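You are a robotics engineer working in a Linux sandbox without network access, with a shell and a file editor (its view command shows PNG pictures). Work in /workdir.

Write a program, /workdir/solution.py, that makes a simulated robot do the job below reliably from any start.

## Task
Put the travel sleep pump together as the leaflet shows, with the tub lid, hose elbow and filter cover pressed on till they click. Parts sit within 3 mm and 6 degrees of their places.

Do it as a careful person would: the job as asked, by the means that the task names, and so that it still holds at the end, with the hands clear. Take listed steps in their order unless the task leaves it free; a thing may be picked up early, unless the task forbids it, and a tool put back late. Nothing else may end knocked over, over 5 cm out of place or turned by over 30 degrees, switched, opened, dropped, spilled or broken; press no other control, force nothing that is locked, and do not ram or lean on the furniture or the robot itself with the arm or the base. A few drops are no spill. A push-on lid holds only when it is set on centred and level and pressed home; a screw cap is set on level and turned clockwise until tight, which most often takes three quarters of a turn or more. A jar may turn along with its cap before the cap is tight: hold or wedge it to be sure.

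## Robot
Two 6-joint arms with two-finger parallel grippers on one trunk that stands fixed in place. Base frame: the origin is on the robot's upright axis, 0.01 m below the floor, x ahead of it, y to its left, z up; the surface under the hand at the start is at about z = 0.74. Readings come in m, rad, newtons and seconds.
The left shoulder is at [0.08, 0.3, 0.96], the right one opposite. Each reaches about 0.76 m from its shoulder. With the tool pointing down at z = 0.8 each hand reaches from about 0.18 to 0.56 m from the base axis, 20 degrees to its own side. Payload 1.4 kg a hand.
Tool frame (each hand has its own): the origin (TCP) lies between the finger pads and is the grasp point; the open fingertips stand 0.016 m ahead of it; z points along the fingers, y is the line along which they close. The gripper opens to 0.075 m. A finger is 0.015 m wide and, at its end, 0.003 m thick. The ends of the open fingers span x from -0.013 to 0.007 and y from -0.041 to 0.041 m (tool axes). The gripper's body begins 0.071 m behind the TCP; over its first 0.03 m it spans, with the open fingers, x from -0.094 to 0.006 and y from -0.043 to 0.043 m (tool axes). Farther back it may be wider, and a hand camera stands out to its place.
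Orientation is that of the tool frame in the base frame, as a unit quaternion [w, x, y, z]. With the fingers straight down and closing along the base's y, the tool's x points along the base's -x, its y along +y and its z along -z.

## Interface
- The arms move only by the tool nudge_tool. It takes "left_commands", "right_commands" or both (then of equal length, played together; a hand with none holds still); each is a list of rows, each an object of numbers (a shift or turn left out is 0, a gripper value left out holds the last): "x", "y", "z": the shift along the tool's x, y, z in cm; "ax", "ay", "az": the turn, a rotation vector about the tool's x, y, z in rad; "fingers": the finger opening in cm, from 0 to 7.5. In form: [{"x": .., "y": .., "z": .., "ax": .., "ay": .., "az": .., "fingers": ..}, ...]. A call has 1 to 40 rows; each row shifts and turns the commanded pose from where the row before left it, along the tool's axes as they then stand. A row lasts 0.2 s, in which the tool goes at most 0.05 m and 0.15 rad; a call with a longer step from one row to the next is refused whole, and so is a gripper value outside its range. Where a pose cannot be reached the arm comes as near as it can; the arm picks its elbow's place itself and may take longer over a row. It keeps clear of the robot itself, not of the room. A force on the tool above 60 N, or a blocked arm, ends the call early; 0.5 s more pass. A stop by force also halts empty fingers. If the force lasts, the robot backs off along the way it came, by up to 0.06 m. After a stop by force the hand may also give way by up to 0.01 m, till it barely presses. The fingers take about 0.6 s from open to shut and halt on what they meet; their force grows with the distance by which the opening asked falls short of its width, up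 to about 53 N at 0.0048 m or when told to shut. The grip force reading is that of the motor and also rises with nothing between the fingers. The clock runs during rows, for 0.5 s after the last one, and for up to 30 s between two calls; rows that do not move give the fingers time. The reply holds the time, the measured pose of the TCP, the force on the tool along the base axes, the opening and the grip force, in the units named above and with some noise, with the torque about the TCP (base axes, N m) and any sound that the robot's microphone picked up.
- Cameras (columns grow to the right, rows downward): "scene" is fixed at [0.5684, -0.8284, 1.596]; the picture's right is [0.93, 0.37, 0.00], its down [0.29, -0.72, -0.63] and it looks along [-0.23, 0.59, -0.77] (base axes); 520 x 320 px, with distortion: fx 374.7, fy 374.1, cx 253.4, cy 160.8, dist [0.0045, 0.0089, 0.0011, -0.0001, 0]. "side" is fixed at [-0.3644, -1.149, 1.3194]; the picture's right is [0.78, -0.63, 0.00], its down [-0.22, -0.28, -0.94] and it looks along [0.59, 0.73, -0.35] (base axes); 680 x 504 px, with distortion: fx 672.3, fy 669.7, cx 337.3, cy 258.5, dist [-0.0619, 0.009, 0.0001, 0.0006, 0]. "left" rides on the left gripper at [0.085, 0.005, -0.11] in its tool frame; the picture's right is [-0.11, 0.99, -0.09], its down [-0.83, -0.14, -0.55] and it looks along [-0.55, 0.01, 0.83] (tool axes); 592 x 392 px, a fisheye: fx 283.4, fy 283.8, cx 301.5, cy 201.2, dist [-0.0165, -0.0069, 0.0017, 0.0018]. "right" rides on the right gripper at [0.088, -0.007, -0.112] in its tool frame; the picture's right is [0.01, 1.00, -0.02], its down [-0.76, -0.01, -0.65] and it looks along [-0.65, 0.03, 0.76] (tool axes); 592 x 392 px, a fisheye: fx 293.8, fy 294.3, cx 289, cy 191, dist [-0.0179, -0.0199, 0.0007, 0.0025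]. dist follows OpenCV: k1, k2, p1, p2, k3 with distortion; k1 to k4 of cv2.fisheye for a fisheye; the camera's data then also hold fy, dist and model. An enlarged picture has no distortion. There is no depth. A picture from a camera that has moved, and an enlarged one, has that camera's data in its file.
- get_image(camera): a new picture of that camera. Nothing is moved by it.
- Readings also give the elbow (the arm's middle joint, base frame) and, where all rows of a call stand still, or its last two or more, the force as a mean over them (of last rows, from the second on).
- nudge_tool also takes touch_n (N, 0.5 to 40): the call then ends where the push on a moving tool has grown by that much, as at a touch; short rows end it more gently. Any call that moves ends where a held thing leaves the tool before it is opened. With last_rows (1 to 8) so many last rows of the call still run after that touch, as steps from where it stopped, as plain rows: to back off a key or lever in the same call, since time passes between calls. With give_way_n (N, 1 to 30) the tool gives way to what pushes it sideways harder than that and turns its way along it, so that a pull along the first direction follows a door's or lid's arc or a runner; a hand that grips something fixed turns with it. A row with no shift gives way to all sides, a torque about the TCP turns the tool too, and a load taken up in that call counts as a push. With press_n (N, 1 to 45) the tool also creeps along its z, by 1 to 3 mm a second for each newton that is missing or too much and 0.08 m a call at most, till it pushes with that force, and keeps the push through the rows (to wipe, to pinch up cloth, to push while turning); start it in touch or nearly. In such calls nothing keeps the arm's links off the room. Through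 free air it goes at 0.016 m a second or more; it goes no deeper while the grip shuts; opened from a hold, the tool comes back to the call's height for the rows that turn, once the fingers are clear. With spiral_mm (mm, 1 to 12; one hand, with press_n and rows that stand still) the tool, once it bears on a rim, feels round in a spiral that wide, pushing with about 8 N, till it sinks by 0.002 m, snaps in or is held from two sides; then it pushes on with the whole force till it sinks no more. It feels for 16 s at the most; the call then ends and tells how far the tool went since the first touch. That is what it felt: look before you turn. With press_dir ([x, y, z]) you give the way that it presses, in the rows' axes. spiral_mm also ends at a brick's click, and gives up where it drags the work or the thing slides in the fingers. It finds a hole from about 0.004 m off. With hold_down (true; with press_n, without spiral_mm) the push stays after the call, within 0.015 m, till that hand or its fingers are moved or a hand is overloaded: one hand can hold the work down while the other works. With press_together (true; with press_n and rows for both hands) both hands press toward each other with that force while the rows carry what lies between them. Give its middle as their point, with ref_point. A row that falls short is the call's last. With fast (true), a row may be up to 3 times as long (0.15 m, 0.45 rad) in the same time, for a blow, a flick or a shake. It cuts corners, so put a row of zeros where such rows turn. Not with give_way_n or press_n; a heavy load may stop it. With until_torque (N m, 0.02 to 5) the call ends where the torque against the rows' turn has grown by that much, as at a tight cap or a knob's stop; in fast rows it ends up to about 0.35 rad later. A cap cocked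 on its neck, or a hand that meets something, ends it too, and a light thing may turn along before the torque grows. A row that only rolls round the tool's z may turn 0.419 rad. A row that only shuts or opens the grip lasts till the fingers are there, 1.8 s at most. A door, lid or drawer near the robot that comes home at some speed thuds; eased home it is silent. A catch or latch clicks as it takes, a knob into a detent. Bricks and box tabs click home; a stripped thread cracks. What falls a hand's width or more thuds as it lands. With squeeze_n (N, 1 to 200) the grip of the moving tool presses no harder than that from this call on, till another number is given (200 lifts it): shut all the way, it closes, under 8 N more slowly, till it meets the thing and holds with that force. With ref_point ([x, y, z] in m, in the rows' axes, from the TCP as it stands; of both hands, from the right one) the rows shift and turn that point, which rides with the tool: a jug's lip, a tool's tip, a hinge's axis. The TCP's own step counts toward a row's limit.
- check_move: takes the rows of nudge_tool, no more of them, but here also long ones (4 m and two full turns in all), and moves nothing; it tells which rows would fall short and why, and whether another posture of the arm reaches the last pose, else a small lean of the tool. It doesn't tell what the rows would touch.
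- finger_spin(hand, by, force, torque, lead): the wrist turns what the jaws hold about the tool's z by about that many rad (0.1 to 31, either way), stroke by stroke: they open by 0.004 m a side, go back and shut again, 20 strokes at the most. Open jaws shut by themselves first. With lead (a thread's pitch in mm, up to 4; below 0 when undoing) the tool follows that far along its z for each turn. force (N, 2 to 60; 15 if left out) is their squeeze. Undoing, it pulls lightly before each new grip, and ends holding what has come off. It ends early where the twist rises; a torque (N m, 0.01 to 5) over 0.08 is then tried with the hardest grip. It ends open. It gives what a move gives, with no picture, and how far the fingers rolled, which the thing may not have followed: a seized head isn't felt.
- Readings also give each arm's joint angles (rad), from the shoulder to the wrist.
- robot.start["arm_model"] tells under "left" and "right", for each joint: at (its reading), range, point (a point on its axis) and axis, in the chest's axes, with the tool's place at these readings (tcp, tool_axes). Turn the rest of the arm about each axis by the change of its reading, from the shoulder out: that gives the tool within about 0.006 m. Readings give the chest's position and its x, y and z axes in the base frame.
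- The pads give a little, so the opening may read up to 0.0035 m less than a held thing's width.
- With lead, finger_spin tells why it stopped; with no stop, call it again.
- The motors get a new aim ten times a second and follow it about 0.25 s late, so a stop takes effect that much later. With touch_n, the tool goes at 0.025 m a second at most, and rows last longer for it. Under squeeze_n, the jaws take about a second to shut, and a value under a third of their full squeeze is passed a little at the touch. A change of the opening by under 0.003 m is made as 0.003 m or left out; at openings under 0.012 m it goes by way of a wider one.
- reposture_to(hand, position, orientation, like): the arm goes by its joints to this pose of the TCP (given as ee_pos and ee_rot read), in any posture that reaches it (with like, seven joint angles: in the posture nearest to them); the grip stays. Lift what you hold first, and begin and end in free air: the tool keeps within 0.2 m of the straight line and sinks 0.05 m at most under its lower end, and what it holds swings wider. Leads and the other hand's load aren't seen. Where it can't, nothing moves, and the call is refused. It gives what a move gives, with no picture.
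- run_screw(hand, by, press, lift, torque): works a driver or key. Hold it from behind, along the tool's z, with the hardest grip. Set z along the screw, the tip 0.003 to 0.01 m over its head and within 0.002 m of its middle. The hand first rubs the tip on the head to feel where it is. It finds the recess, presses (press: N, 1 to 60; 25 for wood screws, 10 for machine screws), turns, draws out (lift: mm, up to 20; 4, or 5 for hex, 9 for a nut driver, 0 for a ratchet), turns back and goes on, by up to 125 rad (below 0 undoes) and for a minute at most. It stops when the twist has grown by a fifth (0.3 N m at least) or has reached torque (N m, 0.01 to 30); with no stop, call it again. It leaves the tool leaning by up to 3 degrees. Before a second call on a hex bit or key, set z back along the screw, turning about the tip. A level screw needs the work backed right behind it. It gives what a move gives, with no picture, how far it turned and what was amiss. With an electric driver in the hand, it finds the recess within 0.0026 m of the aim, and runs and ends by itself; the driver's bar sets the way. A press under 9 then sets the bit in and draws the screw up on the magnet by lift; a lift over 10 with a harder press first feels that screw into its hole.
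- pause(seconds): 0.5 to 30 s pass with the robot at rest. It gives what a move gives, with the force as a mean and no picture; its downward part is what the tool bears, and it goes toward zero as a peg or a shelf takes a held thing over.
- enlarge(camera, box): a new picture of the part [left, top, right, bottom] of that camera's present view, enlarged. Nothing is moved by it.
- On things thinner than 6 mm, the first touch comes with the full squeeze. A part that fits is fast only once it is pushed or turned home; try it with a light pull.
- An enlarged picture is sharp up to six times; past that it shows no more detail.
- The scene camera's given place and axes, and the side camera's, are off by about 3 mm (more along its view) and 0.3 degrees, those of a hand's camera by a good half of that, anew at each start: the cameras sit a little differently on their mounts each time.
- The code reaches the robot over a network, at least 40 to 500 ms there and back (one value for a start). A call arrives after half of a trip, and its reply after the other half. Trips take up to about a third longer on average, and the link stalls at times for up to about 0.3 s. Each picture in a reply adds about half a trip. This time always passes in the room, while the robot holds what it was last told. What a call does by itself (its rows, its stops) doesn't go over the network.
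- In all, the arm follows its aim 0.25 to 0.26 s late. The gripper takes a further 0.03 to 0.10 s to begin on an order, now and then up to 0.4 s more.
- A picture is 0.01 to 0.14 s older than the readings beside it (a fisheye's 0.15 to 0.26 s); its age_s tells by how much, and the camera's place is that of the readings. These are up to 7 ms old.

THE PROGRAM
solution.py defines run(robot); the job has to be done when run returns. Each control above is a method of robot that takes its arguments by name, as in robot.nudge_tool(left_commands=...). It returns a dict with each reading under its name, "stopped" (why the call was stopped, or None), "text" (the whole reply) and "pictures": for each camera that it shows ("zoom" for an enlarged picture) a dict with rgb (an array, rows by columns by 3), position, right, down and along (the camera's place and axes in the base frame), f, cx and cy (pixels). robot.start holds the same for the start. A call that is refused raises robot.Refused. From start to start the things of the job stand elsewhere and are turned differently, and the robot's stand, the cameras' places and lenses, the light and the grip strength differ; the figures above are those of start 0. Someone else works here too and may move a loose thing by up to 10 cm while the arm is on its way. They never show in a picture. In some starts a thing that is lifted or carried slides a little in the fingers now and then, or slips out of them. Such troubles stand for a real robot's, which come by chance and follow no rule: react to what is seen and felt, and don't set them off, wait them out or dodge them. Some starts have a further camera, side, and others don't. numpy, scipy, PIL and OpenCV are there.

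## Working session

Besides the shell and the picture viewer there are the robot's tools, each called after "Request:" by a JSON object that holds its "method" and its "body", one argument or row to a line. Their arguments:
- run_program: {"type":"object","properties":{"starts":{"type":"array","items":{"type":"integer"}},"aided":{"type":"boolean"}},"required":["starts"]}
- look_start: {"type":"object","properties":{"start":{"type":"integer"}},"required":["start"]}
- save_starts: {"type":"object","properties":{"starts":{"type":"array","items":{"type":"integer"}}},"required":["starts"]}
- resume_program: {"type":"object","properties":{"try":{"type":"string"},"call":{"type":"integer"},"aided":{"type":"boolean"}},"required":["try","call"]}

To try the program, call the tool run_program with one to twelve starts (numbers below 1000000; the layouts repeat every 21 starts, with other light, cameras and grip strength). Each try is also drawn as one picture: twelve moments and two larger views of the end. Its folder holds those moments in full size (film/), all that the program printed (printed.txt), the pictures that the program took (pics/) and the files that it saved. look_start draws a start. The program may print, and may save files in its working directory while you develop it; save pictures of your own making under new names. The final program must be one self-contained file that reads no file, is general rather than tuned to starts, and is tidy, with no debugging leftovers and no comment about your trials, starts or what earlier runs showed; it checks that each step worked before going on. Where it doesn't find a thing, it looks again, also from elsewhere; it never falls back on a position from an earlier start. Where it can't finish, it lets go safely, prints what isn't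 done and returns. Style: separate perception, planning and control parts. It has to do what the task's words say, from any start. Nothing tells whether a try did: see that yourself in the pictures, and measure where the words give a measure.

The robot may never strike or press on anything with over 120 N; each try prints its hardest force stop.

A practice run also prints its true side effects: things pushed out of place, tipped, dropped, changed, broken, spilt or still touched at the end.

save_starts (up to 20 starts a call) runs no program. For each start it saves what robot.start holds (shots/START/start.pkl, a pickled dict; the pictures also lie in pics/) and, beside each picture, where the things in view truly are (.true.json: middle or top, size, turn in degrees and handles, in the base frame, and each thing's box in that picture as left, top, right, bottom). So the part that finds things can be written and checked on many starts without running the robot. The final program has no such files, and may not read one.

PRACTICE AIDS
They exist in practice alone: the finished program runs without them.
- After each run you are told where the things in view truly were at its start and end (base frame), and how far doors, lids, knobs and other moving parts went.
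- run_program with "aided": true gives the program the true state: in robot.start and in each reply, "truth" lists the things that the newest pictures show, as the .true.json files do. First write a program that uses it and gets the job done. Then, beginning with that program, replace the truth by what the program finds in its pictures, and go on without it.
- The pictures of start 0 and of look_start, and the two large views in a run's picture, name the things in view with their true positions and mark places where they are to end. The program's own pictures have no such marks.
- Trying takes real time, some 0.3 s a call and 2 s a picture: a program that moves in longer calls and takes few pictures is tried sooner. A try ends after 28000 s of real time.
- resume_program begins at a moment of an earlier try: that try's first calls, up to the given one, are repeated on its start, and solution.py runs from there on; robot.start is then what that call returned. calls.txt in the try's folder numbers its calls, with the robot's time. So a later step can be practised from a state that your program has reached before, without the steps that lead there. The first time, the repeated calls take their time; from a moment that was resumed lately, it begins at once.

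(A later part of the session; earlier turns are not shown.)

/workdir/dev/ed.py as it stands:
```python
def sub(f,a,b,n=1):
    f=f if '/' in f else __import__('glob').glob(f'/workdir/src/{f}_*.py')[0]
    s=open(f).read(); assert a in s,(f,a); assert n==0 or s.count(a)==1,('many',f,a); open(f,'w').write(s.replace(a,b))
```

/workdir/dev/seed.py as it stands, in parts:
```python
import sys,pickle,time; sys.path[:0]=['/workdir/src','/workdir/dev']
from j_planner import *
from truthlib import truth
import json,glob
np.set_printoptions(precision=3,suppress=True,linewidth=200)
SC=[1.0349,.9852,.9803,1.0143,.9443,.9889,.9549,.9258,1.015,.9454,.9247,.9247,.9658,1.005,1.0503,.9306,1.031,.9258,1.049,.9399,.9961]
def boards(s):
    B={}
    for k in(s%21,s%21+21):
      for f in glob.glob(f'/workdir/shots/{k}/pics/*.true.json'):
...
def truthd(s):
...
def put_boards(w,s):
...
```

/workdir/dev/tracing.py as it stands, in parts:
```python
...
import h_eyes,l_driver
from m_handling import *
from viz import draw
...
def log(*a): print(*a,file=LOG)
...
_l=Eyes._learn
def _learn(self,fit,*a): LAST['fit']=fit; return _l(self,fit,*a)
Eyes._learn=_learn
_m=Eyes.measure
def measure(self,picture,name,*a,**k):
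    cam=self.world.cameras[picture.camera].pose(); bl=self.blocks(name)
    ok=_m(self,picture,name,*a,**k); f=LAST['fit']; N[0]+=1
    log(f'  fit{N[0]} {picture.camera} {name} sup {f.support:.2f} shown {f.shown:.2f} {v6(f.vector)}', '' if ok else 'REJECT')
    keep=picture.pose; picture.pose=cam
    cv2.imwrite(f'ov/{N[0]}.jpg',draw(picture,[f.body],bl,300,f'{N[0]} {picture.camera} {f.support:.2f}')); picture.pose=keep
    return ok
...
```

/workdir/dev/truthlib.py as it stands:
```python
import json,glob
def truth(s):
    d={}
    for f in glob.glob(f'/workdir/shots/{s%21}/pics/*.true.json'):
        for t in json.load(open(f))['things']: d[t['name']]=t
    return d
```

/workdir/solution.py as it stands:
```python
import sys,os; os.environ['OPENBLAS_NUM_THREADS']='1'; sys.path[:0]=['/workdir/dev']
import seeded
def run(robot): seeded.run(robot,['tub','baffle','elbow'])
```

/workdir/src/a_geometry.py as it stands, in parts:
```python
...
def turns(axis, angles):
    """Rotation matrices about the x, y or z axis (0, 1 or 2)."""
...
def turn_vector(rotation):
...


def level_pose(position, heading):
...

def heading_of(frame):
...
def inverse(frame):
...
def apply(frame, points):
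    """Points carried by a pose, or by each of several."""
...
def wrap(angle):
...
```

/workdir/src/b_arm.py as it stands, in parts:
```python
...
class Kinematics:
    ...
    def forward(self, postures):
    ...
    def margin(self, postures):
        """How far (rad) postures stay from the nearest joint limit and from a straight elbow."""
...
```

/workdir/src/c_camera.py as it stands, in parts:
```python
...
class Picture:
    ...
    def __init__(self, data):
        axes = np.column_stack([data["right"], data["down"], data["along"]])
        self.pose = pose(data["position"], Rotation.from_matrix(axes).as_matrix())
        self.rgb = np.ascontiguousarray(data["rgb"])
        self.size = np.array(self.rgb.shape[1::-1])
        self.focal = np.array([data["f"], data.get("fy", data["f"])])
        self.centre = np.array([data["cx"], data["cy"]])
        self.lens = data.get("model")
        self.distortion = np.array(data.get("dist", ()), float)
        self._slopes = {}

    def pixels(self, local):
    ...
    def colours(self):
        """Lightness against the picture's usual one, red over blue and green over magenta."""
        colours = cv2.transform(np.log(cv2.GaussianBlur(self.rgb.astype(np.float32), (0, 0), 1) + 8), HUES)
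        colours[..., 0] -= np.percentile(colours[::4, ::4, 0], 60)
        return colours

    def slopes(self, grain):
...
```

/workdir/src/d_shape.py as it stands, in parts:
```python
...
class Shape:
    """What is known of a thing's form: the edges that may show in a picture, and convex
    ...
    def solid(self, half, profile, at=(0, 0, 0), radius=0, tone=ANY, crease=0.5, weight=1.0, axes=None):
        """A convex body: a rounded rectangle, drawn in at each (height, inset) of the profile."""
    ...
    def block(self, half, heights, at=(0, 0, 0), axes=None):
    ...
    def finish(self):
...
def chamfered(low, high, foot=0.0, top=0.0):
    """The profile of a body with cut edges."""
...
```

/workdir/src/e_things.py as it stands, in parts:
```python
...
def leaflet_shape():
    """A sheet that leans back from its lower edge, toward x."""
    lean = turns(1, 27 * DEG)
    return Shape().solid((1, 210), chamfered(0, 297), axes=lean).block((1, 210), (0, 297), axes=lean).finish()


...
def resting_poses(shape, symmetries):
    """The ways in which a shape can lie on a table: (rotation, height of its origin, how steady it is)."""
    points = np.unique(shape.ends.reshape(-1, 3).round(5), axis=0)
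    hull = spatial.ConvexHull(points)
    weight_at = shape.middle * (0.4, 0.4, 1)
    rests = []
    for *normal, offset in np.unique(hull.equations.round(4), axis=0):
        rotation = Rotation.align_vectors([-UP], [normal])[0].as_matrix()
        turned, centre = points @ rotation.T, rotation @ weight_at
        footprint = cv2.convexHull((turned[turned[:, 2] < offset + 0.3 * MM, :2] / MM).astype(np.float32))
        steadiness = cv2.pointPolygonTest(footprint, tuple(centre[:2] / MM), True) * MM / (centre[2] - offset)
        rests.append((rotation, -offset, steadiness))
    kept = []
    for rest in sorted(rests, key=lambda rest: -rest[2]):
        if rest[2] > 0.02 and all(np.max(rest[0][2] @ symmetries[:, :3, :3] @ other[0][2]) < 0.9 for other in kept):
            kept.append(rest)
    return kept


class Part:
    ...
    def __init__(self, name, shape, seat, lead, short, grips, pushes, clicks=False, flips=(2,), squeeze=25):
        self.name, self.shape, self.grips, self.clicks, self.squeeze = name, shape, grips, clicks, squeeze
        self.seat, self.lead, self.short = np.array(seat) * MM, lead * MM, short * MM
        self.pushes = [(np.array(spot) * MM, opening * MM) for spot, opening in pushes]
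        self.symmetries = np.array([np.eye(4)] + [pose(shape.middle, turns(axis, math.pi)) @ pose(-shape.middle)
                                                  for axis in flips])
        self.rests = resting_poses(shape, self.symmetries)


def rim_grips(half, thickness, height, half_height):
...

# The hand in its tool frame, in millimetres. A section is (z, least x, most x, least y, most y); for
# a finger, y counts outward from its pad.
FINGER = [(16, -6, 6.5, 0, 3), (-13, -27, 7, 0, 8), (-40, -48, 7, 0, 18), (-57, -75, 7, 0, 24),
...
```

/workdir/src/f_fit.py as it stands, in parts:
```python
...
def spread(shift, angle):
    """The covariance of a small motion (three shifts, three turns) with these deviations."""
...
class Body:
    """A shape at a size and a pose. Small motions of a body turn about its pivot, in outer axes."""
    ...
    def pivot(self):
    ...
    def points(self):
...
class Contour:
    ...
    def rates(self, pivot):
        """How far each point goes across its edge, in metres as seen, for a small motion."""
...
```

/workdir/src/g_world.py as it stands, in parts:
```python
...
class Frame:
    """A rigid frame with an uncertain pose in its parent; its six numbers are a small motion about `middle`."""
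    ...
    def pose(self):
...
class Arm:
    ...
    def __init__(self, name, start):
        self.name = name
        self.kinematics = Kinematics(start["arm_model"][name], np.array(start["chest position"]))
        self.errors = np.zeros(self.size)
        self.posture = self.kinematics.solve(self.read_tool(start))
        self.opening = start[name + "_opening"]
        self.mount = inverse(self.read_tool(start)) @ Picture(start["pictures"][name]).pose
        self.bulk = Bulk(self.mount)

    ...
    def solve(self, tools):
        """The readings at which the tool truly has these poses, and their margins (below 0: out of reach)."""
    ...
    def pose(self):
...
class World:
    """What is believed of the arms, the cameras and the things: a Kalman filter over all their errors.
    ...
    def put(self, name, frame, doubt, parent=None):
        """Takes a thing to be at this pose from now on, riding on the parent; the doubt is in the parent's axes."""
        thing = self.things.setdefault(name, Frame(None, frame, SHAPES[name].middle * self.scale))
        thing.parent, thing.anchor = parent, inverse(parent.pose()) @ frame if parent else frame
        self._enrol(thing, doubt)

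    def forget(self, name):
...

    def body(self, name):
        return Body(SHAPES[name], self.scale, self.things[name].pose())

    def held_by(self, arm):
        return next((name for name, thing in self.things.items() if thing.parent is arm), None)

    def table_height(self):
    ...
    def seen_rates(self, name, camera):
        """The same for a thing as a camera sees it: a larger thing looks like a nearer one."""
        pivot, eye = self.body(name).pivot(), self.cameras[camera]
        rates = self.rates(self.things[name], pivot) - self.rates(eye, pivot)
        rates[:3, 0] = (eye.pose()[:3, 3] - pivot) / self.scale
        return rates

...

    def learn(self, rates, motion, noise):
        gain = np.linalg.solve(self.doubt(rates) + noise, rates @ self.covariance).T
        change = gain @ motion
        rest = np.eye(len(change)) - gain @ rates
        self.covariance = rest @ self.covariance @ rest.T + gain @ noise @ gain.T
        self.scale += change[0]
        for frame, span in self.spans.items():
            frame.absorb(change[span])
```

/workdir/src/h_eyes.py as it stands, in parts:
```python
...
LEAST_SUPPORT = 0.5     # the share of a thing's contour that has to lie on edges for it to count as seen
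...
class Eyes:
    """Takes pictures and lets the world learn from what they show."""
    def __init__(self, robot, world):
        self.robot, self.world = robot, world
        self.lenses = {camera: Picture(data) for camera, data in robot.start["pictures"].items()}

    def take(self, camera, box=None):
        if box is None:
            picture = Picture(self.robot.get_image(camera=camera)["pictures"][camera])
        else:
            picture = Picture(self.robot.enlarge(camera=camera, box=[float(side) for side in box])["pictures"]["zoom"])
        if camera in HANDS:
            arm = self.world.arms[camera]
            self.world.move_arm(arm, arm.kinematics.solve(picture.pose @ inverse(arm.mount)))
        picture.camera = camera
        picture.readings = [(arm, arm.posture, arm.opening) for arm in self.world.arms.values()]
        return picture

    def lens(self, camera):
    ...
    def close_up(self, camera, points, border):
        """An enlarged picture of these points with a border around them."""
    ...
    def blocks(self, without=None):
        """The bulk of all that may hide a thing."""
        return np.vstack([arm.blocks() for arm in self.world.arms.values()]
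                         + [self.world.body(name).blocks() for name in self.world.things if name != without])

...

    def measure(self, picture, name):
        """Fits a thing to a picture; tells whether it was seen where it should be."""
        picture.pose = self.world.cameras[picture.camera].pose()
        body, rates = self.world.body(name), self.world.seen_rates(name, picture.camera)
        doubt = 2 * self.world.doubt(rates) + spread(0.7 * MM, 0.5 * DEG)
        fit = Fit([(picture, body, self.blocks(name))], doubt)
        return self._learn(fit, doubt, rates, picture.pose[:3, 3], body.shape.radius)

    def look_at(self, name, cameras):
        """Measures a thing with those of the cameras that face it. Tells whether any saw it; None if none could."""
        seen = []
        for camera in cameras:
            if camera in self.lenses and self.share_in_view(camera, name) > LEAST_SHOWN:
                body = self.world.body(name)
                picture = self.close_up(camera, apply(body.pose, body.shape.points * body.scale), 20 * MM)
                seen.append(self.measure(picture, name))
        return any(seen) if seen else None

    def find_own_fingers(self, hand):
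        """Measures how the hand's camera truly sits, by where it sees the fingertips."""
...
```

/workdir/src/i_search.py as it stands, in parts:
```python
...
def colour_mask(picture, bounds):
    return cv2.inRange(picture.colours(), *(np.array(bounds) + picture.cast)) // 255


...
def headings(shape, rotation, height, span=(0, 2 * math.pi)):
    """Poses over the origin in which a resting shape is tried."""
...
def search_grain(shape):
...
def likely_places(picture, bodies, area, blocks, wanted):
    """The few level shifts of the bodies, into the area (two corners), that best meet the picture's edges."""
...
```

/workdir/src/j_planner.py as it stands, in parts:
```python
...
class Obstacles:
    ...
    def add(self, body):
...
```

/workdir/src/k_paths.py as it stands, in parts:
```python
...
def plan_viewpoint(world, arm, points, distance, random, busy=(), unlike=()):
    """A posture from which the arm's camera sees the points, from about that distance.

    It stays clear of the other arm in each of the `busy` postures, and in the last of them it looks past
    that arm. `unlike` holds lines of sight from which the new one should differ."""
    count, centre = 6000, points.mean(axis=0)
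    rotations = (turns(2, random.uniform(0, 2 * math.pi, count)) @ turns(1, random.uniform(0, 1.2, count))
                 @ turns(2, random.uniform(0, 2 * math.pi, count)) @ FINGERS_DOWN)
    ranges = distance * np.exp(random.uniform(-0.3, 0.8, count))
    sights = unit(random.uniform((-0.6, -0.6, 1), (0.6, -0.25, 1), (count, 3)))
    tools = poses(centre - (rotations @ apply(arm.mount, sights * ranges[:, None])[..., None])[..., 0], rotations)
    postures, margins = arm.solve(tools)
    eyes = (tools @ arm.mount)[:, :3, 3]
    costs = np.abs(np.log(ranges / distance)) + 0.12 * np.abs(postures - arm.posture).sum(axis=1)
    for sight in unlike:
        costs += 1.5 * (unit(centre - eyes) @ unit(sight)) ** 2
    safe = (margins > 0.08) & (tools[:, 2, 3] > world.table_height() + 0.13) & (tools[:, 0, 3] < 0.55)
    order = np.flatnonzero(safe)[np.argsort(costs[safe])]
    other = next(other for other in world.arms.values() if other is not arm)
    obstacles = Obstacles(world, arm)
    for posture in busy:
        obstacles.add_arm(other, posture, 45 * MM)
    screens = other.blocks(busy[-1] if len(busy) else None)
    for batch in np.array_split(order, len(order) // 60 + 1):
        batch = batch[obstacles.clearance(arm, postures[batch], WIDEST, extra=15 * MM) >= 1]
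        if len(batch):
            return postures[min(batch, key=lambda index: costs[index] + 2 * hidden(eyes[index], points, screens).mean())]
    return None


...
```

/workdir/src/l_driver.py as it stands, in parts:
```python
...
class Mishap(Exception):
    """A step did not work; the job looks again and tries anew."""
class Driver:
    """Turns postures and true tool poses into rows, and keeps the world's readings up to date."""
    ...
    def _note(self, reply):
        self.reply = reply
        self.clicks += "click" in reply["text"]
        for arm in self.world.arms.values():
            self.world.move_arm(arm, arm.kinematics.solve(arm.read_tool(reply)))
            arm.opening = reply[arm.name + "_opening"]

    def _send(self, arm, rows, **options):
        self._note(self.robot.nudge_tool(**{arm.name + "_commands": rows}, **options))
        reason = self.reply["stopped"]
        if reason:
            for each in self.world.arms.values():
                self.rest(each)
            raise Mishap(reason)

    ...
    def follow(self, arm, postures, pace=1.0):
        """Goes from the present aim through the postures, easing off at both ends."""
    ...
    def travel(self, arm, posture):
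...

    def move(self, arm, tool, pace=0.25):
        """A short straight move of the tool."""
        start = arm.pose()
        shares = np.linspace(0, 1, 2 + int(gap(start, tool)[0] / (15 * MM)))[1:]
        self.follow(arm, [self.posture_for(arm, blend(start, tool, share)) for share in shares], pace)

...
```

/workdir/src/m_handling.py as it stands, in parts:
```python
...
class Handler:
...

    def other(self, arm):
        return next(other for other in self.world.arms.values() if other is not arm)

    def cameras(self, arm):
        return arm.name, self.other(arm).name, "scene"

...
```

```bash
cd /workdir && python - <<'E'
import sys; sys.path.insert(0,'dev')
from ed import sub
sub('e','''    """A sheet that leans back from its lower edge, toward x."""
    lean = turns(1, 27 * DEG)
    return Shape().solid((1, 210), chamfered(0, 297), axes=lean).block((1, 210), (0, 297), axes=lean).finish()''','''    """A sheet that leans back on a stand from its lower edge, toward x."""
    lean = turns(1, 30 * DEG)
    shape = Shape().solid((1, 210), chamfered(0, 303), axes=lean)
    return shape.block((50, 210), (0, 303), 49 * lean[:, 0], lean).finish()''')
sub('e','key=lambda rest: -rest[2]):','key=lambda rest: -rest[2] * (1 + 0.01 * rest[0][2, 2])):')
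sub('g','''        thing = self.things.setdefault(name, Frame(None, frame, SHAPES[name].middle * self.scale))''','''        thing = self.things.setdefault(name, Frame(None, frame, SHAPES[name].middle * self.size_of(name)))''')
sub('g','''    def body(self, name):
        return Body(SHAPES[name], self.scale, self.things[name].pose())''','''    def size_of(self, name):
        return 1.0 if name == LEAFLET else self.scale

    def body(self, name):
        return Body(SHAPES[name], self.size_of(name), self.things[name].pose())''')
sub('g','''        rates[:3, 0] = (eye.pose()[:3, 3] - pivot) / self.scale
''','''        rates[:3, 0] = (eye.pose() - self.things[name].pose())[:3, 3] / self.scale * (name != LEAFLET)
''')
sub('g','''    def learn(self, rates, motion, noise):
        gain = np.linalg.solve(self.doubt(rates) + noise, rates @ self.covariance).T
        change = gain @ motion
        rest = np.eye(len(change)) - gain @ rates
        self.covariance = rest @ self.covariance @ rest.T + gain @ noise @ gain.T
''','''    def learn(self, rates, motion, noise, keep_doubt=False):
        gain = np.linalg.solve(self.doubt(rates) + noise, rates @ self.covariance).T
        change = gain @ motion
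        if not keep_doubt:
            rest = np.eye(len(change)) - gain @ rates
            self.covariance = rest @ self.covariance @ rest.T + gain @ noise @ gain.T
''')
sub('g','''        self.posture = self.kinematics''','''        self.posture = self.home = self.kinematics''')
sub('h','''robot.start["pictures"].items()}
''','''robot.start["pictures"].items()}
        self.casts = {camera: lens.colour_cast() for camera, lens in self.lenses.items()}
''')
sub('h','''        picture.camera = camera
        picture.readings = [(arm, arm.posture, arm.opening) for arm in self.world.arms.values()]
''','''        picture.camera, picture.cast = camera, self.casts[camera]
''')
sub('h','''for name in self.world.things if name != without])''','''for name, thing in self.world.things.items()
                            if name != without])''')
sub('h','''    def measure(self, picture, name):''','''    def measure(self, picture, name, doubt=None):''')
sub('h','''        doubt = 2 * self.world.doubt(rates) + spread(0.7 * MM, 0.5 * DEG)
''','''        if doubt is None:
            doubt = 2 * self.world.doubt(rates) + spread(0.7 * MM, 0.5 * DEG)
''')
sub('h','''                body = self.world.body(name)
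                picture = self.close_up(camera, apply(body.pose, body.shape.points * body.scale), 20 * MM)
                seen.append(self.measure(picture, name))''','''                seen.append(self.measure(self.close_up(camera, self.world.body(name).points(), 20 * MM), name))''')
sub('c','''        colours[..., 0] -= np.percentile(colours[::4, ::4, 0], 60)
        return colours
''','''        return colours - np.float32([np.percentile(colours[::4, ::4, 0], 60), *self.cast])

    def colour_cast(self):
        """The tint of the light, given that most light surfaces in view are grey."""
        colours = self.colours()
        return np.median(colours[colours[..., 0] > -0.2], axis=0)[1:]
''')
sub('c','''        self._slopes = {}
''','''        self.camera, self.cast = None, (0, 0)
        self._slopes = {}
''')
sub('i','cv2.inRange(picture.colours(), *(np.array(bounds) + picture.cast))','cv2.inRange(picture.colours(), *np.array(bounds, float))')
sub('k','''    for sight in unlike:''','''    local = apply(inverse(tools @ arm.mount), points[::4])
    across, down = np.moveaxis(local[..., :2] / local[..., 2:], -1, 0)
    costs += 3 * np.mean((np.abs(across) > 1.2) | (down < -0.7) | (down > 0.05), axis=1)
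    for sight in unlike:''')
sub('l','''        self.clicks += "click" in reply["text"]''','''        self.clicks += any(sound in reply["text"] for sound in ("click", "snap"))''')
sub('l','''        reason = self.reply["stopped"]
''','''        reason = self.reply["stopped"] or ("out of reach" in self.reply["text"] and "a move fell short")
''')
E
cat >> src/i_search.py <<'E'


def colour_share(picture, fit):
    """How much of a fitted contour has the shape's own colour beside it."""
    contour, mask = fit.evidence.contours[0], colour_mask(picture, fit.body.shape.colour)
    beside = contour.normals * np.maximum(1.5 * MM * contour.zoom, 2.5)[:, None]
    return cv2.remap(mask, np.float32([contour.pixels + beside, contour.pixels - beside]), None,
                     cv2.INTER_NEAREST).max(axis=0).mean()


class Finder:
    """Finds things whose place is not known."""

    TABLE_HEIGHT = 0.74

    def __init__(self, world, eyes):
        self.world, self.eyes = world, eyes

    def _best_fit(self, picture, name, frames, area, depth, tilt):
        """The best fit of a thing in any of these poses, shifted into the area."""
        picture.pose = self.world.cameras[picture.camera].pose()
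        blocks = self.eyes.blocks(name)
        fits = []
        bodies = [Body(SHAPES[name], self.world.size_of(name), frame) for frame in frames]
        for body in likely_places(picture, bodies, area, blocks, 5):
            grain, sight = search_grain(body.shape), np.pad(body.pivot() - picture.pose[:3, 3], (0, 3))
            doubt = spread(grain, [tilt, tilt, 1.5 * grain / body.shape.radius]) + np.outer(sight, sight) * depth ** 2
            fit = Fit([(picture, body, blocks)], doubt)
            if fit.shown > 0.3 and fit.support > LEAST_SUPPORT and colour_share(picture, fit) > 0.5:
                fits.append(fit)
        return max(fits, key=lambda fit: fit.support + 0.1 * fit.shown, default=None)

    def _adopt(self, picture, name, seen):
        """Brings the belief into line with a body as it was seen, and then measures it finely."""
        for _ in range(2):
            body, eye = self.world.body(name), self.world.cameras[picture.camera].pose()
            local = inverse(picture.pose) @ seen.pose
            target = body.at(eye @ pose(local[:3, 3] * body.scale / seen.scale, local[:3, :3]))
            motion = [*target.pivot() - body.pivot(), *turn_vector(target.pose[:3, :3] @ body.pose[:3, :3].T)]
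            self.world.learn(self.world.seen_rates(name, picture.camera), motion, spread(0.3 * MM, 0.3 * DEG), True)
        return self.eyes.measure(picture, name, spread(1.5 * MM, 1.5 * MM / body.shape.radius))

    def _stances(self, name, any_face):
        """The poses over the origin in which a thing may rest."""
        shape, table = SHAPES[name], self.world.table_height()
        part = next((part for part in PARTS if part.name == name), None)
        if part is None:
            return headings(shape, np.eye(3), table, (-0.7, 0.7) if name == LEAFLET else (0, 2 * math.pi))
        stances = []
        for rotation, height, steadiness in part.rests:
            if any_face or rotation[2, 2] > 0.9 or rotation[2, 2] > -0.5 and part.topples and steadiness > 0.35:
                repeats = np.sum(rotation[2] @ part.symmetries[:, :3, :3] @ rotation[2] > 0.9)
                stances += list(headings(shape, rotation, table + 9 * MM + height, (0, 2 * math.pi / repeats)))
        return stances

    def find(self, picture, names, area, any_face=False):
        """Searches an area of a picture for things, and gives the names of those that it has placed."""
        fits = {name: self._best_fit(picture, name, self._stances(name, any_face), area, 0.02,
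                                     0.5 * DEG if name in STANDING_FLAT else 5 * DEG) for name in names}
        placed = []
        for name in sorted(filter(fits.get, fits), key=lambda name: -fits[name].support):
            body = fits[name].body
            if all(np.linalg.norm(body.pivot() - fits[other].body.pivot()) > 0.5 * min(body.shape.radius, SHAPES[other].radius)
                   for other in placed if (other in BOARDS) == (name in BOARDS)):
                if name in STANDING_FLAT:
                    frame = level_pose((*body.pose[:2, 3], self.world.table_height()), heading_of(body.pose))
                    self.world.put(name, frame, spread([0.03, 0.03, 3 * MM], [0.1 * DEG, 0.1 * DEG, 10 * DEG]))
                else:
                    self.world.put(name, body.pose, spread(0.02, 10 * DEG))
                self._adopt(picture, name, body)
                placed.append(name)
        return placed

    def find_pump(self, picture, area):
        """Finds the pump with a camera whose own pose may be far off, and so learns that pose."""
        world, shape = self.world, SHAPES[PUMP]
        known = PUMP in world.things
        table = world.table_height() if known else self.TABLE_HEIGHT
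        span = heading_of(world.body(PUMP).pose) + np.array([-0.15, 0.2]) if known else (0, 2 * math.pi)
        frames = np.vstack([headings(shape, np.eye(3), table + share * (picture.pose[2, 3] - table), span)
                            for share in (-0.1, -0.05, 0, 0.05, 0.1)])
        fit = self._best_fit(picture, PUMP, frames, area, 0.025, (3 if picture.camera in HANDS else 0.5) * DEG)
        if fit is None or fit.support < 0.6:
            return False
        if not known:
            world.put(PUMP, level_pose((*fit.body.pose[:2, 3], table), heading_of(fit.body.pose)),
                      spread([0.1, 0.1, 0.015], [0.05 * DEG, 0.05 * DEG, 20 * DEG]))
        return self._adopt(picture, PUMP, fit.body)
E
cat > src/n_survey.py <<'E'
from m_handling import *  # build: drop

PATCH = 0.2     # half the side of the piece of table that one picture is searched over


def square(middle, half):
    return np.array([np.subtract(middle[:2], half), np.add(middle[:2], half)])


def level_points(area, height):
    """A grid over an area at one height."""
    return np.array([(x, y, height) for x, y in itertools.product(*np.linspace(*area, 7).T)])


class Survey:
    """Looks round till each thing has been seen in one place from two sides."""

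    def __init__(self, world, eyes, driver, random):
        self.world, self.eyes, self.driver, self.random = world, eyes, driver, random
        self.finder = Finder(world, eyes)

    def begin(self):
        for hand in HANDS:
            self.eyes.find_own_fingers(hand)
        self._find_pump()
        for arm in self.world.arms.values():
            self._calibrate(arm)
        middle = self.world.body(PUMP).pivot()
        for camera in ("scene", *HANDS):
            self._search(camera, [LEAFLET], square((0.75, middle[1]), (0.2, 0.3)))
            for side in (1, -1):
                self._search(camera, BOARDS, square((0.5, middle[1] + side * 0.28), 0.25))
        spots = [self.world.body(name).pivot() for name in BOARDS if name in self.world.things]
        return self.seek([*BOARDS, *(part.name for part in PARTS)], spots)

    def _find_pump(self):
        area = square((0.48, 0), (0.22, 0.4))
        for swivel in (0, 0.3, 0.5):
            if swivel:
                for arm in self.world.arms.values():
                    self.driver.follow(arm, [arm.home + (-swivel * np.sign(arm.kinematics.foot[1]), -swivel, 0, 0, 0, 0)])
            for camera in ("scene", *HANDS, "side"):
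                if camera in self.eyes.lenses and self._sees_pump(camera, area, Finder.TABLE_HEIGHT):
                    return
                self.world.forget(PUMP)
        raise Mishap("the pump is nowhere to be seen")

    def _sees_pump(self, camera, area, height):
        return self.finder.find_pump(self.eyes.close_up(camera, level_points(area, height + 0.04), 0.1), area)

    def _calibrate(self, arm):
        """Learns an arm's errors from how its camera sees the pump from several sides."""
        sights, seen = [], 0
        while seen < 3 and len(sights) < 7:
            pump = self.world.body(PUMP)
            self.view(arm, pump.points(), 0.3 if seen else 0.4, sights)
            seen += bool(seen and self.eyes.look_at(PUMP, [arm.name])
                         or self._sees_pump(arm.name, square(pump.pivot(), 0.09), pump.pose[2, 3]))
        if not seen:
            raise Mishap("the %s hand's camera does not see the pump" % arm.name)
        self.driver.park(arm)

    def view(self, arm, points, distance, sights):
        """Brings a hand's camera to where it sees the points otherwise than along these lines of sight."""
        viewpoint = plan_viewpoint(self.world, arm, points, distance, self.random, unlike=sights)
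        if viewpoint is not None:
            with contextlib.suppress(Mishap):
                self.driver.travel(arm, viewpoint)
        sights.append(points.mean(axis=0) - self.world.cameras[arm.name].pose()[:3, 3])

    def _search(self, camera, names, area, any_face=False):
        """Searches one picture for those of the things that have no place; keeps what a close look bears out."""
        missing = [name for name in names if name not in self.world.things]
        if not missing:
            return []
        picture = self.eyes.close_up(camera, level_points(area, self.world.table_height() + 0.02), 0.03)
        found = self.finder.find(picture, missing, area, any_face)
        for name in found:
            if not self.eyes.look_at(name, [camera]):
                self.world.forget(name)
        return [name for name in found if name in self.world.things]

    def _visit(self, spot, names, any_face):
        area = square(spot, PATCH)
        arm = self.world.arms["left" if spot[1] > 0 else "right"]
        self.driver.park(self.world.other(arm))
        once, sights = self._search("scene", names, area, any_face), []
        while len(sights) < (4 if once else 2) and (once or set(names) - set(self.world.things)):
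            if once and len(sights) >= 2:
                self.view(arm, self.world.body(once[0]).points(), 0.25, sights)
            else:
                self.view(arm, level_points(square(spot, 0.7 * PATCH), self.world.table_height()), 0.38, sights)
            for name in list(once):
                seen = self.eyes.look_at(name, [arm.name])
                if seen is not None:
                    once.remove(name)
                if seen is False:
                    self.world.forget(name)
            once += self._search(arm.name, names, area, any_face)
        for name in once:
            self.world.forget(name)

    def seek(self, names, spots, any_face=False):
        """Finds those of the things that have no place: round the spots first, then all over the table."""
        middle = self.world.body(PUMP).pivot()
        sweep = [(x, middle[1] + y) for y in (0.3, 0, -0.3) for x in (0.62, 0.36)]
        for index, spot in enumerate([*spots, *spots, *sweep]):
            if set(names) - set(self.world.things) - set(BOARDS):
                self._visit(spot, names, any_face or index >= len(spots))
        return [name for name in names if name not in self.world.things]
E
python - <<'E'
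import sys; sys.path.insert(0,'/workdir/dev')
from ed import sub
sub('e','''        self.rests = resting_poses(shape, self.symmetries)
''','''        self.rests = resting_poses(shape, self.symmetries)
        self.topples = any(rotation[2, 2] > 0.9 and steadiness < 0.4 for rotation, _, steadiness in self.rests)
''')
sub('e','''
# The hand in its tool frame''','''STANDING_FLAT = (PUMP, LEAFLET, *BOARDS)

# The hand in its tool frame''')
sub('g','''    def held_by(self, arm):''','''    def other(self, arm):
        return next(other for other in self.arms.values() if other is not arm)

    def held_by(self, arm):''')
sub('m','''    def other(self, arm):
        return next(other for other in self.world.arms.values() if other is not arm)

''','')
sub('m','self.other(','self.world.other(',0)
sub('k','next(other for other in world.arms.values() if other is not arm)','world.other(arm)')
sub('l','''    def move(self, arm, tool''','''    def park(self, arm):
        if np.abs(arm.posture - arm.home).max() > 0.1:
            with contextlib.suppress(Mishap):
                self.travel(arm, arm.home)

    def move(self, arm, tool''')
sub('dev/tracing.py','from m_handling import *','from n_survey import *\nimport i_search,time,pickle,copy')
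s=open('/workdir/dev/tracing.py').read()
s+='''
os.makedirs('dump',exist_ok=True)
def pack(pic):
    p=copy.copy(pic); p._slopes={}; p.rgb=cv2.imencode('.png',pic.rgb)[1]; return p
def dump(name,obj): pickle.dump(obj,open(f'dump/{name}.pkl','wb'))
_b=Finder._best_fit
def _best_fit(self,picture,name,frames,area,*a):
    t=time.process_time(); f=_b(self,picture,name,frames,area,*a)
    log(f'  search{N[1]} {picture.camera} {name} n{len(frames)} {time.process_time()-t:.1f}s',f and f'sup {f.support:.2f} shown {f.shown:.2f} col {colour_share(picture,f):.2f} at {(f.body.pivot()*1e3).round().astype(int)}')
    return f
Finder._best_fit=_best_fit
for nm in('find','find_pump'):
    def wrap_(self,picture,*a,_f=getattr(Finder,nm),nm=nm):
        N[1]+=1; dump(f's{N[1]}',(nm,self.world,pack(picture),a)); return _f(self,picture,*a)
    setattr(Finder,nm,wrap_)
'''
s=s.replace('''    ok=_m(self,picture,name,*a,**k); f=LAST['fit']; N[0]+=1
''','''    b=self.world.body(name); ok=_m(self,picture,name,*a,**k); f=LAST['fit']; N[0]+=1
    if not ok or f.support<.65 or name=='water tub': dump(f'f{N[0]}',(pack(picture),name,b.scale,b.pose,bl,LAST['doubt'],f.support))
''').replace("def _learn(self,fit,*a): LAST['fit']=fit;","def _learn(self,fit,*a): LAST['fit']=fit; LAST['doubt']=a[0];")
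open('/workdir/dev/tracing.py','w').write(s)
E
cat > dev/run_survey.py <<'E'
from tracing import *
from seed import truthd,SC,boards
def compare(w,s):
    T=truthd(s); out=[]; off=np.array([0,0,w.body(PUMP).pivot()[2]-T[PUMP]['centre'][2]])
    for n in [PUMP]+[p.name for p in PARTS]:
        if n not in w.things: out.append(f'MISSING {n}'); continue
        b=w.body(n); d=np.linalg.norm(b.pivot()-off-T[n]['centre'])*1e3; tilt=math.acos(np.clip(b.pose[2,2],-1,1))/DEG; dy=wrap(2*(heading_of(b.pose)-T[n]['yaw']*DEG))/2/DEG*(T[n]['tilt']<45)
        if d>7 or abs(tilt-T[n]['tilt'])>2.5 or abs(dy)>2.5: out.append(f'{n} d{d:.0f} tilt{tilt:.0f}/{T[n]["tilt"]} yaw{dy:.0f}')
    for t in boards(s):
        n='tub board' if t['size'][2]/SC[s%21]>.02 else 'filter board'
        if n not in w.things: out.append(f'MISSING {n}'); continue
        b=w.body(n); d=np.linalg.norm(b.pivot()[:2]-t['centre'][:2])*1e3; dy=wrap(heading_of(b.pose)-t['yaw']*DEG)/DEG
        if d>7 or abs(dy)>2: out.append(f'{n} d{d:.0f} yaw{dy:.0f}')
    if LEAFLET not in w.things: out.append('no leaflet')
    return 'scale %+.3f'%(w.scale-SC[s%21]),sorted(set(out))
def run(robot):
    s=int(os.getcwd().split('start')[-1].split('_')[0])
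    rnd=np.random.default_rng(0); w=World(robot.start); e=Eyes(robot,w); d=Driver(robot,w,rnd)
    try: Survey(w,e,d,rnd).begin()
    finally: dump('world',w)
    print(*compare(w,s),'cpu %.0f'%time.process_time())
    if s%21 in(0,1):
        a=w.arms['right']; d.park(a); d.park(w.arms['left']); k=a.kinematics; R=[]
        while len(R)<350:
            q=rnd.uniform(*k.limits.T); T=k.forward(q)
            if k.margin(q)<.03 or T[2,2]>.2 or T[0,3]<.12 or not .74<T[2,3]<1.2 or abs(q[0])>1.6 or np.abs(k.solve(T)-q).max()>1e-3: continue
            P=k.forward(np.linspace(k.solve(d.aims[a]),q,7)); S=inverse(P[:-1])@P[1:]
            r=robot.check_move(right_commands=[dict(zip(("x","y","z","ax","ay","az"),map(float,[*x[:3,3]*100,*turn_vector(x[:3,:3])]))) for x in S])
            R.append((q,r['text']))
        dump('self',(w,R))
E
echo "import sys,os; os.environ['OPENBLAS_NUM_THREADS']='1'; sys.path[:0]=['/workdir/dev']
from run_survey import run" > solution.py; mkdir -p /tmp/t && cd /tmp/t && python -c "
import sys; sys.path.insert(0,'/workdir'); import solution"; df -h /workdir | tail -1
```

```text
/dev/vda        252G  2.6G   79G   4% /
```

Request:
{"method": "run_program", "body": {
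  "starts": [0,1,9,15]
}}

```text
start 0: the program ran to its end; ended at 106 s after 410 calls; force stops 0; side effects: none; picture: runs/017_start0/film.png
truly, at the start (base frame, m): travel sleep pump middle [0.428, -0.25, 0.788], turned -9.0 degrees; water tub middle [0.469, -0.509, 0.779], turned -32.0 degrees; baffle middle [0.397, -0.495, 0.774], turned 50.0 degrees; tub seal middle [0.3, -0.438, 0.759], turned -58.0 degrees; pleated filter middle [0.411, -0.012, 0.763], turned -159.0 degrees; coarse filter middle [0.42, -0.068, 0.763], turned 100.0 degrees; tub lid middle [0.353, -0.582, 0.776], turned -97.0 degrees; hose elbow middle [0.449, 0.039, 0.761], turned -45.0 degrees; filter cover middle [0.581, 0.037, 0.766], turned -10.0 degrees; parts board middle [0.325, -0.503, 0.751], turned -129.0 degrees
truly, at the end (base frame, m): travel sleep pump middle [0.428, -0.25, 0.788], turned -9.0 degrees; water tub middle [0.469, -0.509, 0.779], turned -32.0 degrees; baffle middle [0.397, -0.495, 0.774], turned 50.0 degrees; tub seal middle [0.3, -0.438, 0.759], turned -58.0 degrees; pleated filter middle [0.411, -0.012, 0.763], turned -159.0 degrees; coarse filter middle [0.42, -0.068, 0.763], turned 100.0 degrees; tub lid middle [0.353, -0.582, 0.776], turned -97.0 degrees; hose elbow middle [0.449, 0.039, 0.761], turned -45.0 degrees; filter cover middle [0.581, 0.037, 0.766], turned -10.0 degrees; parts board middle [0.325, -0.503, 0.751], turned -129.0 degrees
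scale -0.002 [] cpu 18

start 1: the program ran to its end; ended at 225 s after 468 calls; force stops 0; side effects: none; picture: runs/017_start1/film.png
truly, at the start (base frame, m): travel sleep pump middle [0.516, -0.035, 0.767], turned -77.0 degrees; water tub middle [0.459, -0.399, 0.758], turned -2.0 degrees; baffle middle [0.56, -0.216, 0.754], turned -65.0 degrees; tub seal middle [0.456, -0.24, 0.741], turned -75.0 degrees; pleated filter middle [0.494, 0.268, 0.744], turned -120.0 degrees; coarse filter middle [0.475, 0.202, 0.744], turned -78.0 degrees; tub lid middle [0.599, -0.299, 0.756], turned -75.0 degrees; hose elbow middle [0.546, 0.21, 0.741], turned 89.0 degrees; filter cover middle [0.464, 0.291, 0.744], turned 158.0 degrees; parts board middle [0.528, -0.27, 0.732], turned -75.0 degrees
truly, at the end (base frame, m): travel sleep pump middle [0.516, -0.035, 0.767], turned -77.0 degrees; water tub middle [0.459, -0.399, 0.758], turned -2.0 degrees; baffle middle [0.56, -0.216, 0.754], turned -65.0 degrees; tub seal middle [0.456, -0.24, 0.741], turned -75.0 degrees; pleated filter middle [0.494, 0.268, 0.744], turned -120.0 degrees; coarse filter middle [0.475, 0.202, 0.744], turned -78.0 degrees; tub lid middle [0.599, -0.299, 0.756], turned -75.0 degrees; hose elbow middle [0.546, 0.21, 0.741], turned 89.0 degrees; filter cover middle [0.464, 0.291, 0.744], turned 158.0 degrees; parts board middle [0.528, -0.27, 0.732], turned -75.0 degrees
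scale +0.002 ['baffle d271 tilt4/0 yaw-9', 'pleated filter d352 tilt5/0 yaw45'] cpu 39

start 9: the program ran to its end; ended at 292 s after 152 calls; force stops 0; side effects: none; picture: runs/017_start9/film.png
truly, at the start (base frame, m): travel sleep pump middle [0.494, 0.084, 0.766], turned -100.0 degrees; water tub middle [0.465, -0.338, 0.754], turned 69.0 degrees; baffle middle [0.501, 0.294, 0.753], turned 41.0 degrees; tub seal middle [0.618, 0.279, 0.741], turned -90.0 degrees; pleated filter middle [0.616, -0.128, 0.743], turned 20.0 degrees; coarse filter middle [0.618, 0.2, 0.726], turned 144.0 degrees; tub lid middle [0.499, 0.378, 0.754], turned 127.0 degrees; hose elbow middle [0.673, -0.237, 0.741], turned 79.0 degrees; filter cover middle [0.546, -0.251, 0.745], turned 29.0 degrees; parts board middle [0.554, -0.195, 0.73], turned 102.0 degrees
truly, at the end (base frame, m): travel sleep pump middle [0.494, 0.084, 0.766], turned -100.0 degrees; water tub middle [0.465, -0.338, 0.754], turned 69.0 degrees; baffle middle [0.501, 0.294, 0.753], turned 41.0 degrees; tub seal middle [0.618, 0.279, 0.741], turned -90.0 degrees; pleated filter middle [0.616, -0.128, 0.743], turned 20.0 degrees; coarse filter middle [0.618, 0.2, 0.726], turned 144.0 degrees; tub lid middle [0.499, 0.378, 0.754], turned 127.0 degrees; hose elbow middle [0.673, -0.237, 0.741], turned 79.0 degrees; filter cover middle [0.546, -0.251, 0.745], turned 29.0 degrees; parts board middle [0.554, -0.195, 0.73], turned 102.0 degrees; parts board middle [0.559, 0.321, 0.732], turned 87.0 degrees; leaflet middle [0.832, 0.046, 0.854], turned -86.0 degrees
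scale -0.004 ['MISSING pleated filter'] cpu 41

start 15: the program ran to its end; ended at 218 s after 132 calls; force stops 0; side effects: none; picture: runs/017_start15/film.png
truly, at the start (base frame, m): travel sleep pump middle [0.543, -0.005, 0.775], turned -42.0 degrees; water tub middle [0.506, -0.353, 0.766], turned -59.0 degrees; baffle middle [0.648, -0.209, 0.762], turned 58.0 degrees; tub seal middle [0.535, -0.226, 0.75], turned -134.0 degrees; pleated filter middle [0.458, 0.247, 0.753], turned -44.0 degrees; coarse filter middle [0.492, 0.283, 0.753], turned 45.0 degrees; tub lid middle [0.672, -0.289, 0.764], turned -80.0 degrees; hose elbow middle [0.555, 0.366, 0.75], turned 79.0 degrees; filter cover middle [0.429, 0.356, 0.754], turned 132.0 degrees; parts board middle [0.53, 0.314, 0.739], turned -62.0 degrees
truly, at the end (base frame, m): travel sleep pump middle [0.543, -0.005, 0.775], turned -42.0 degrees; water tub middle [0.506, -0.353, 0.766], turned -59.0 degrees; baffle middle [0.648, -0.209, 0.762], turned 58.0 degrees; tub seal middle [0.535, -0.226, 0.75], turned -134.0 degrees; pleated filter middle [0.458, 0.247, 0.753], turned -44.0 degrees; coarse filter middle [0.492, 0.283, 0.753], turned 45.0 degrees; tub lid middle [0.672, -0.289, 0.764], turned -80.0 degrees; hose elbow middle [0.555, 0.366, 0.75], turned 79.0 degrees; filter cover middle [0.429, 0.356, 0.754], turned 132.0 degrees; parts board middle [0.607, -0.255, 0.741], turned -80.0 degrees; parts board middle [0.53, 0.314, 0.739], turned -62.0 degrees
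scale +0.001 ['baffle d493 tilt113/0 yaw36', 'filter cover d2 tilt3/0 yaw0', 'tub lid d399 tilt179/0 yaw39', 'tub seal d5 tilt178/0 yaw1', 'water tub d322 tilt90/0 yaw-76'] cpu 77
```

```bash
cd /workdir; f(){ grep -v "None\|^t" runs/017_start$1/trace.txt | grep "$2" | sed -E 's/ \[[-0-9. ]+\|[-0-9. ]+\]//; s/shown/sh/; s/ n[0-9]+ [0-9.]+s//' | paste -sd';' | cut -c1-2600; echo; }; f 1 "baffle\|pleated"; f 9 pleated; f 15 "tub"
```

```text
  search7 scene baffle sup 0.87 sh 1.00 col 0.99 at [ 647 -234  762];  search7 scene pleated filter sup 0.66 sh 0.75 col 1.00 at [ 720 -166  740];  fit15 scene baffle sup 0.87 sh 1.00 ;  fit17 scene pleated filter sup 0.68 sh 0.67 ;  fit21 scene baffle sup 0.63 sh 1.00 ;  fit23 scene pleated filter sup 0.95 sh 0.15 REJECT;  fit27 right baffle sup 0.41 sh 0.67 REJECT;  search8 right baffle sup 0.67 sh 0.74 col 1.00 at [ 716 -235  735];  search8 right pleated filter sup 0.69 sh 0.86 col 1.00 at [ 711 -259  752];  fit30 right pleated filter sup 0.69 sh 0.84 ;  fit31 right baffle sup 0.68 sh 0.74 ;  fit32 right pleated filter sup 0.59 sh 0.98 ;  fit33 right baffle sup 0.56 sh 0.78 ;  fit34 right pleated filter sup 0.08 sh 0.80 REJECT;  fit35 right baffle sup 0.43 sh 0.62 REJECT;  search9 right pleated filter sup 0.82 sh 0.33 col 1.00 at [457 -83 746];  fit36 right pleated filter sup 0.81 sh 0.70 ;  fit39 right pleated filter sup 0.81 sh 0.23 ;  fit42 right pleated filter sup 0.66 sh 0.36 ;  search10 right baffle sup 0.80 sh 1.00 col 0.99 at [ 562 -133  758];  fit43 right baffle sup 0.77 sh 1.00 ;  fit45 right baffle sup 0.74 sh 1.00 ;  fit47 right baffle sup 0.43 sh 1.00 REJECT;  search11 right baffle sup 0.80 sh 1.00 col 0.94 at [ 555 -221  756];  fit49 right baffle sup 0.80 sh 1.00 ;  fit52 right baffle sup 0.78 sh 1.00 ;  search12 scene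 baffle sup 0.56 sh 1.00 col 0.80 at [518 196 738];  fit56 scene baffle sup 0.59 sh 0.80 ;  fit59 scene baffle sup 0.58 sh 0.80 ;  fit62 left baffle sup 0.22 sh 0.68 REJECT;  search13 left baffle sup 0.90 sh 1.00 col 0.97 at [621 366 758];  fit63 left baffle sup 0.89 sh 1.00 ;  fit65 left baffle sup 0.58 sh 1.00 ;  fit67 left baffle sup 0.29 sh 1.00 REJECT;  search14 left baffle sup 0.60 sh 1.00 col 1.00 at [589 367 761];  fit69 left baffle sup 0.61 sh 1.00 ;  fit70 left baffle sup 0.44 sh 1.00 REJECT;  search15 scene baffle sup 0.87 sh 1.00 col 0.99 at [ 649 -239  761];  fit71 scene baffle sup 0.88 sh 1.00 ;  fit72 scene baffle sup 0.63 sh 1.00 ;  fit73 right baffle sup 0.49 sh 0.40 REJECT;  search16 right baffle sup 0.93 sh 0.33 col 1.00 at [ 700 -477  759];  fit74 right baffle sup 0.93 sh 0.21 ;  search17 right baffle sup 0.87 sh 0.44 col 1.00 at [ 640 -491  759];  fit75 right baffle sup 0.93 sh 0.39 ;  fit76 right baffle sup 0.72 sh 0.49 ;  fit77 right baffle sup 0.06 sh 1.00 REJECT;  search18 right baffle sup 0.74 sh 0.61 col 0.93 at [ 452 -419  740];  fit78 right baffle sup 0.74 sh 0.58 ;  fit79 right baffle sup 0.78 sh 0.58 ;  fit80 right baffle sup 0.46 sh 0.66 REJECT;  search19 right baffle sup 0.61 sh 1.00 col 0.9

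  search8 scene pleated filter sup 0.73 sh 0.43 col 1.00 at [726 150 731];  fit19 scene pleated filter sup 0.81 sh 0.20 REJECT;  search9 left pleated filter sup 0.66 sh 0.55 col 1.00 at [729 135 733];  fit27 left pleated filter sup 0.67 sh 0.54 ;  fit30 left pleated filter sup 0.60 sh 0.57 ;  fit37 left pleated filter sup 0.47 sh 0.30 REJECT;  search12 left pleated filter sup 0.86 sh 0.41 col 1.00 at [430 165 745];  fit39 left pleated filter sup 0.84 sh 0.77 ;  fit43 left pleated filter sup 0.78 sh 0.42 ;  search13 scene pleated filter sup 0.80 sh 0.77 col 1.00 at [742 -70 742];  fit47 scene pleated filter sup 0.74 sh 0.87 ;  fit51 scene pleated filter sup 0.68 sh 0.55 ;  fit55 right pleated filter sup 0.25 sh 0.77 REJECT;  search14 right pleated filter sup 0.88 sh 0.41 col 1.00 at [ 453 -365  741];  fit57 right pleated filter sup 0.90 sh 0.35 ;  fit58 right pleated filter sup 0.94 sh 0.27 ;  fit59 right pleated filter sup 0.39 sh 0.61 REJECT;  search15 right pleated filter sup 0.64 sh 0.81 col 1.00 at [ 509 -365  747];  fit60 right pleated filter sup 0.63 sh 0.55 ;  fit61 right pleated filter sup 0.68 sh 0.74 ;  search16 scene pleated filter sup 0.75 sh 0.41 col 1.00 at [725 160 730];  fit62 scene pleated filter sup 0.71 sh 0.56 ;  fit63 scene pleated filter sup 0.00 sh 0.00 REJECT;  search17 left pleated filter sup 0.73 sh 1.00 col 0.80 at [437 384 751];  fit64 left pleated filter sup 0.73 sh 1.00 ;  fit65 left pleated filter sup 0.68 sh 1.00 ;  fit66 left pleated filter sup 0.14 sh 0.58 REJECT;  search18 left pleated filter sup 0.67 sh 1.00 col 0.81 at [498 303 752];  fit67 left pleated filter sup 0.43 sh 1.00 REJECT;  search20 right pleated filter sup 0.81 sh 1.00 col 0.95 at [710 -57 733];  fit68 right pleated filter sup 0.85 sh 1.00 ;  fit69 right pleated filter sup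 0.42 sh 1.00 REJECT;  search21 right pleated filter sup 0.64 sh 0.70 col 1.00 at [469 -17 746];  fit70 right pleated filter sup 0.73 sh 0.90 ;  fit71 right pleated filter sup 0.70 sh 0.55 ;  fit72 right pleated filter sup 0.97 sh 0.15 REJECT;  search22 right pleated filter sup 0.97 sh 0.33 col 0.94 at [ 399 -118  749];  fit73 right pleated filter sup 0.96 sh 0.30 ;  fit74 right pleated filter sup 0.96 sh 0.28 ;  fit75 right pleated filter sup 0.02 sh 1.00 REJECT;  search24 scene pleated filter sup 0.68 sh 0.64 col 1.00 at [724 185 738];  fit76 scene pleated filter sup 0.69 sh 0.52 ;  fit77 scene pleated filter sup 0.54 sh 0.23 ;  fit78 left pleated filter sup 0.28 sh 0.47 REJECT;  search26 left pleated filter sup 0.55 sh 0.43 col 1.00 at [555 190 756];  fit79 left pleated filter sup 0.6

  search7 scene tub board sup 0.52 sh 0.58 col 0.91 at [527 313 737];  search8 scene tub board sup 0.56 sh 0.86 col 0.63 at [ 607 -258  744];  fit12 scene tub board sup 0.58 sh 0.86 ;  fit13 scene tub board sup 0.48 sh 0.86 REJECT;  search9 left tub board sup 0.60 sh 0.65 col 0.97 at [523 320 741];  fit14 left tub board sup 0.59 sh 0.66 ;  fit15 left tub board sup 0.54 sh 0.64 ;  search12 left water tub sup 0.64 sh 0.60 col 1.00 at [612 408 774];  search12 left tub lid sup 0.50 sh 0.41 col 0.72 at [428 388 756];  fit34 left water tub sup 0.65 sh 0.61 ;  fit36 left tub lid sup 0.56 sh 0.46 ;  fit37 left water tub sup 0.42 sh 0.40 REJECT;  fit39 left tub lid sup 0.41 sh 0.34 REJECT;  search13 left water tub sup 0.66 sh 0.74 col 0.89 at [725 354 769];  fit42 left water tub sup 0.66 sh 0.74 ;  fit44 left water tub sup 0.58 sh 0.63 ;  fit46 left water tub sup 0.34 sh 0.74 REJECT;  search14 left water tub sup 0.71 sh 0.76 col 0.80 at [704 354 764];  fit47 left water tub sup 0.71 sh 0.76 ;  fit48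 left water tub sup 0.40 sh 0.63 REJECT;  search19 left water tub sup 0.56 sh 0.59 col 1.00 at [735 328 795];  fit49 left water tub sup 0.56 sh 0.60 ;  fit50 left water tub sup 0.50 sh 0.59 REJECT;  search20 left water tub sup 0.55 sh 0.85 col 0.89 at [717 250 781];  fit51 left water tub sup 0.56 sh 0.86 ;  fit52 left water tub sup 0.48 sh 0.85 REJECT;  search21 scene water tub sup 0.54 sh 0.57 col 0.98 at [752 227 771];  fit53 scene water tub sup 0.54 sh 0.58 ;  fit54 scene water tub sup 0.43 sh 0.73 REJECT;  search22 left water tub sup 0.55 sh 0.75 col 0.99 at [731 437 764];  fit55 left water tub sup 0.55 sh 0.75 ;  fit56 left water tub sup 0.42 sh 0.75 REJECT;  search23 left water tub sup 0.73 sh 0.68 col 0.99 at [737 116 804];  fit57 left water tub sup 0.74 sh 0.68 ;  fit58 left water tub sup 0.57 sh 0.67 ;  fit59 left water tub sup 0.31 sh 0.97 REJECT;  search24 left water tub sup 0.71 sh 0.95 col 0.98 at [715 274 803];  fit60 left water tub sup 0.65 sh 1.00 ;  fit61 left water tub sup 0.59 sh 1.00 ;  fit62 left water tub sup 0.18 sh 1.00 REJECT;  search25 left water tub sup 0.64 sh 0.67 col 0.99 at [677 322 765];  search25 left tub lid sup 0.51 sh 0.33 col 0.62 at [445 374 766];  fit63 left water tub sup 0.63 sh 0.68 ;  fit64 left tub lid sup 0.50 sh 0.33 ;  fit65 left water tub sup 0.47 sh 0.69 REJECT;  fit66 left tub lid sup 0.48 sh 0.32 REJECT;  search26 scene water tub sup 0.51 sh 0.92 col 1.00 at [746 199 798];  search26 scene tub lid sup 0.51 sh 0.38 col 0.67 at [435 331 763];  fit67 scene tub lid sup 0.50 sh 0.38 REJECT;  fit68 scene water tub sup 0.54 sh 0
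```

```bash
cd /workdir && cat > dev/self1.py <<'E'
from seed import *
import re,collections
R=[]
for s in(0,1):
    w,r=pickle.load(open(f'runs/017_start{s}/dump/self.pkl','rb')); R+=[(w,q,t) for q,t in r]
print(collections.Counter(re.sub(r'[-0-9.]+(, [0-9]+)*','N',t)[:230] for _,_,t in R).most_common(6))
E
python dev/self1.py
```

```text
[('every row is in reach', 559), ("right hand would fall short: row N (row N: the arm would meet the robot's body; short by N m and N rad; no clear posture reaches the last pose from here)", 64), ("right hand would fall short: row N (row N: the arm would meet the robot's body; short by N m and N rad; no clear posture reaches the last pose from here; it does with the tool turned by [NN, N] rad about the base axes)", 38), ("right hand would fall short: row N (row N: the arm would meet the robot's body; short by N m and N rad; no clear posture reaches the last pose from here; it does with the tool turned by [NNN] rad about the base axes)", 21), ('right hand would fall short: row N (row N: the arm would meet the other arm; short by N m and N rad; no clear posture reaches the last pose from here)', 4), ("right hand would fall short: row N (row N: the arm would meet the robot's body; short by N m and N rad; no clear posture reaches the last pose from here; it does with the tool turned by [N, N, N] rad about the base axes)", 4)]
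```

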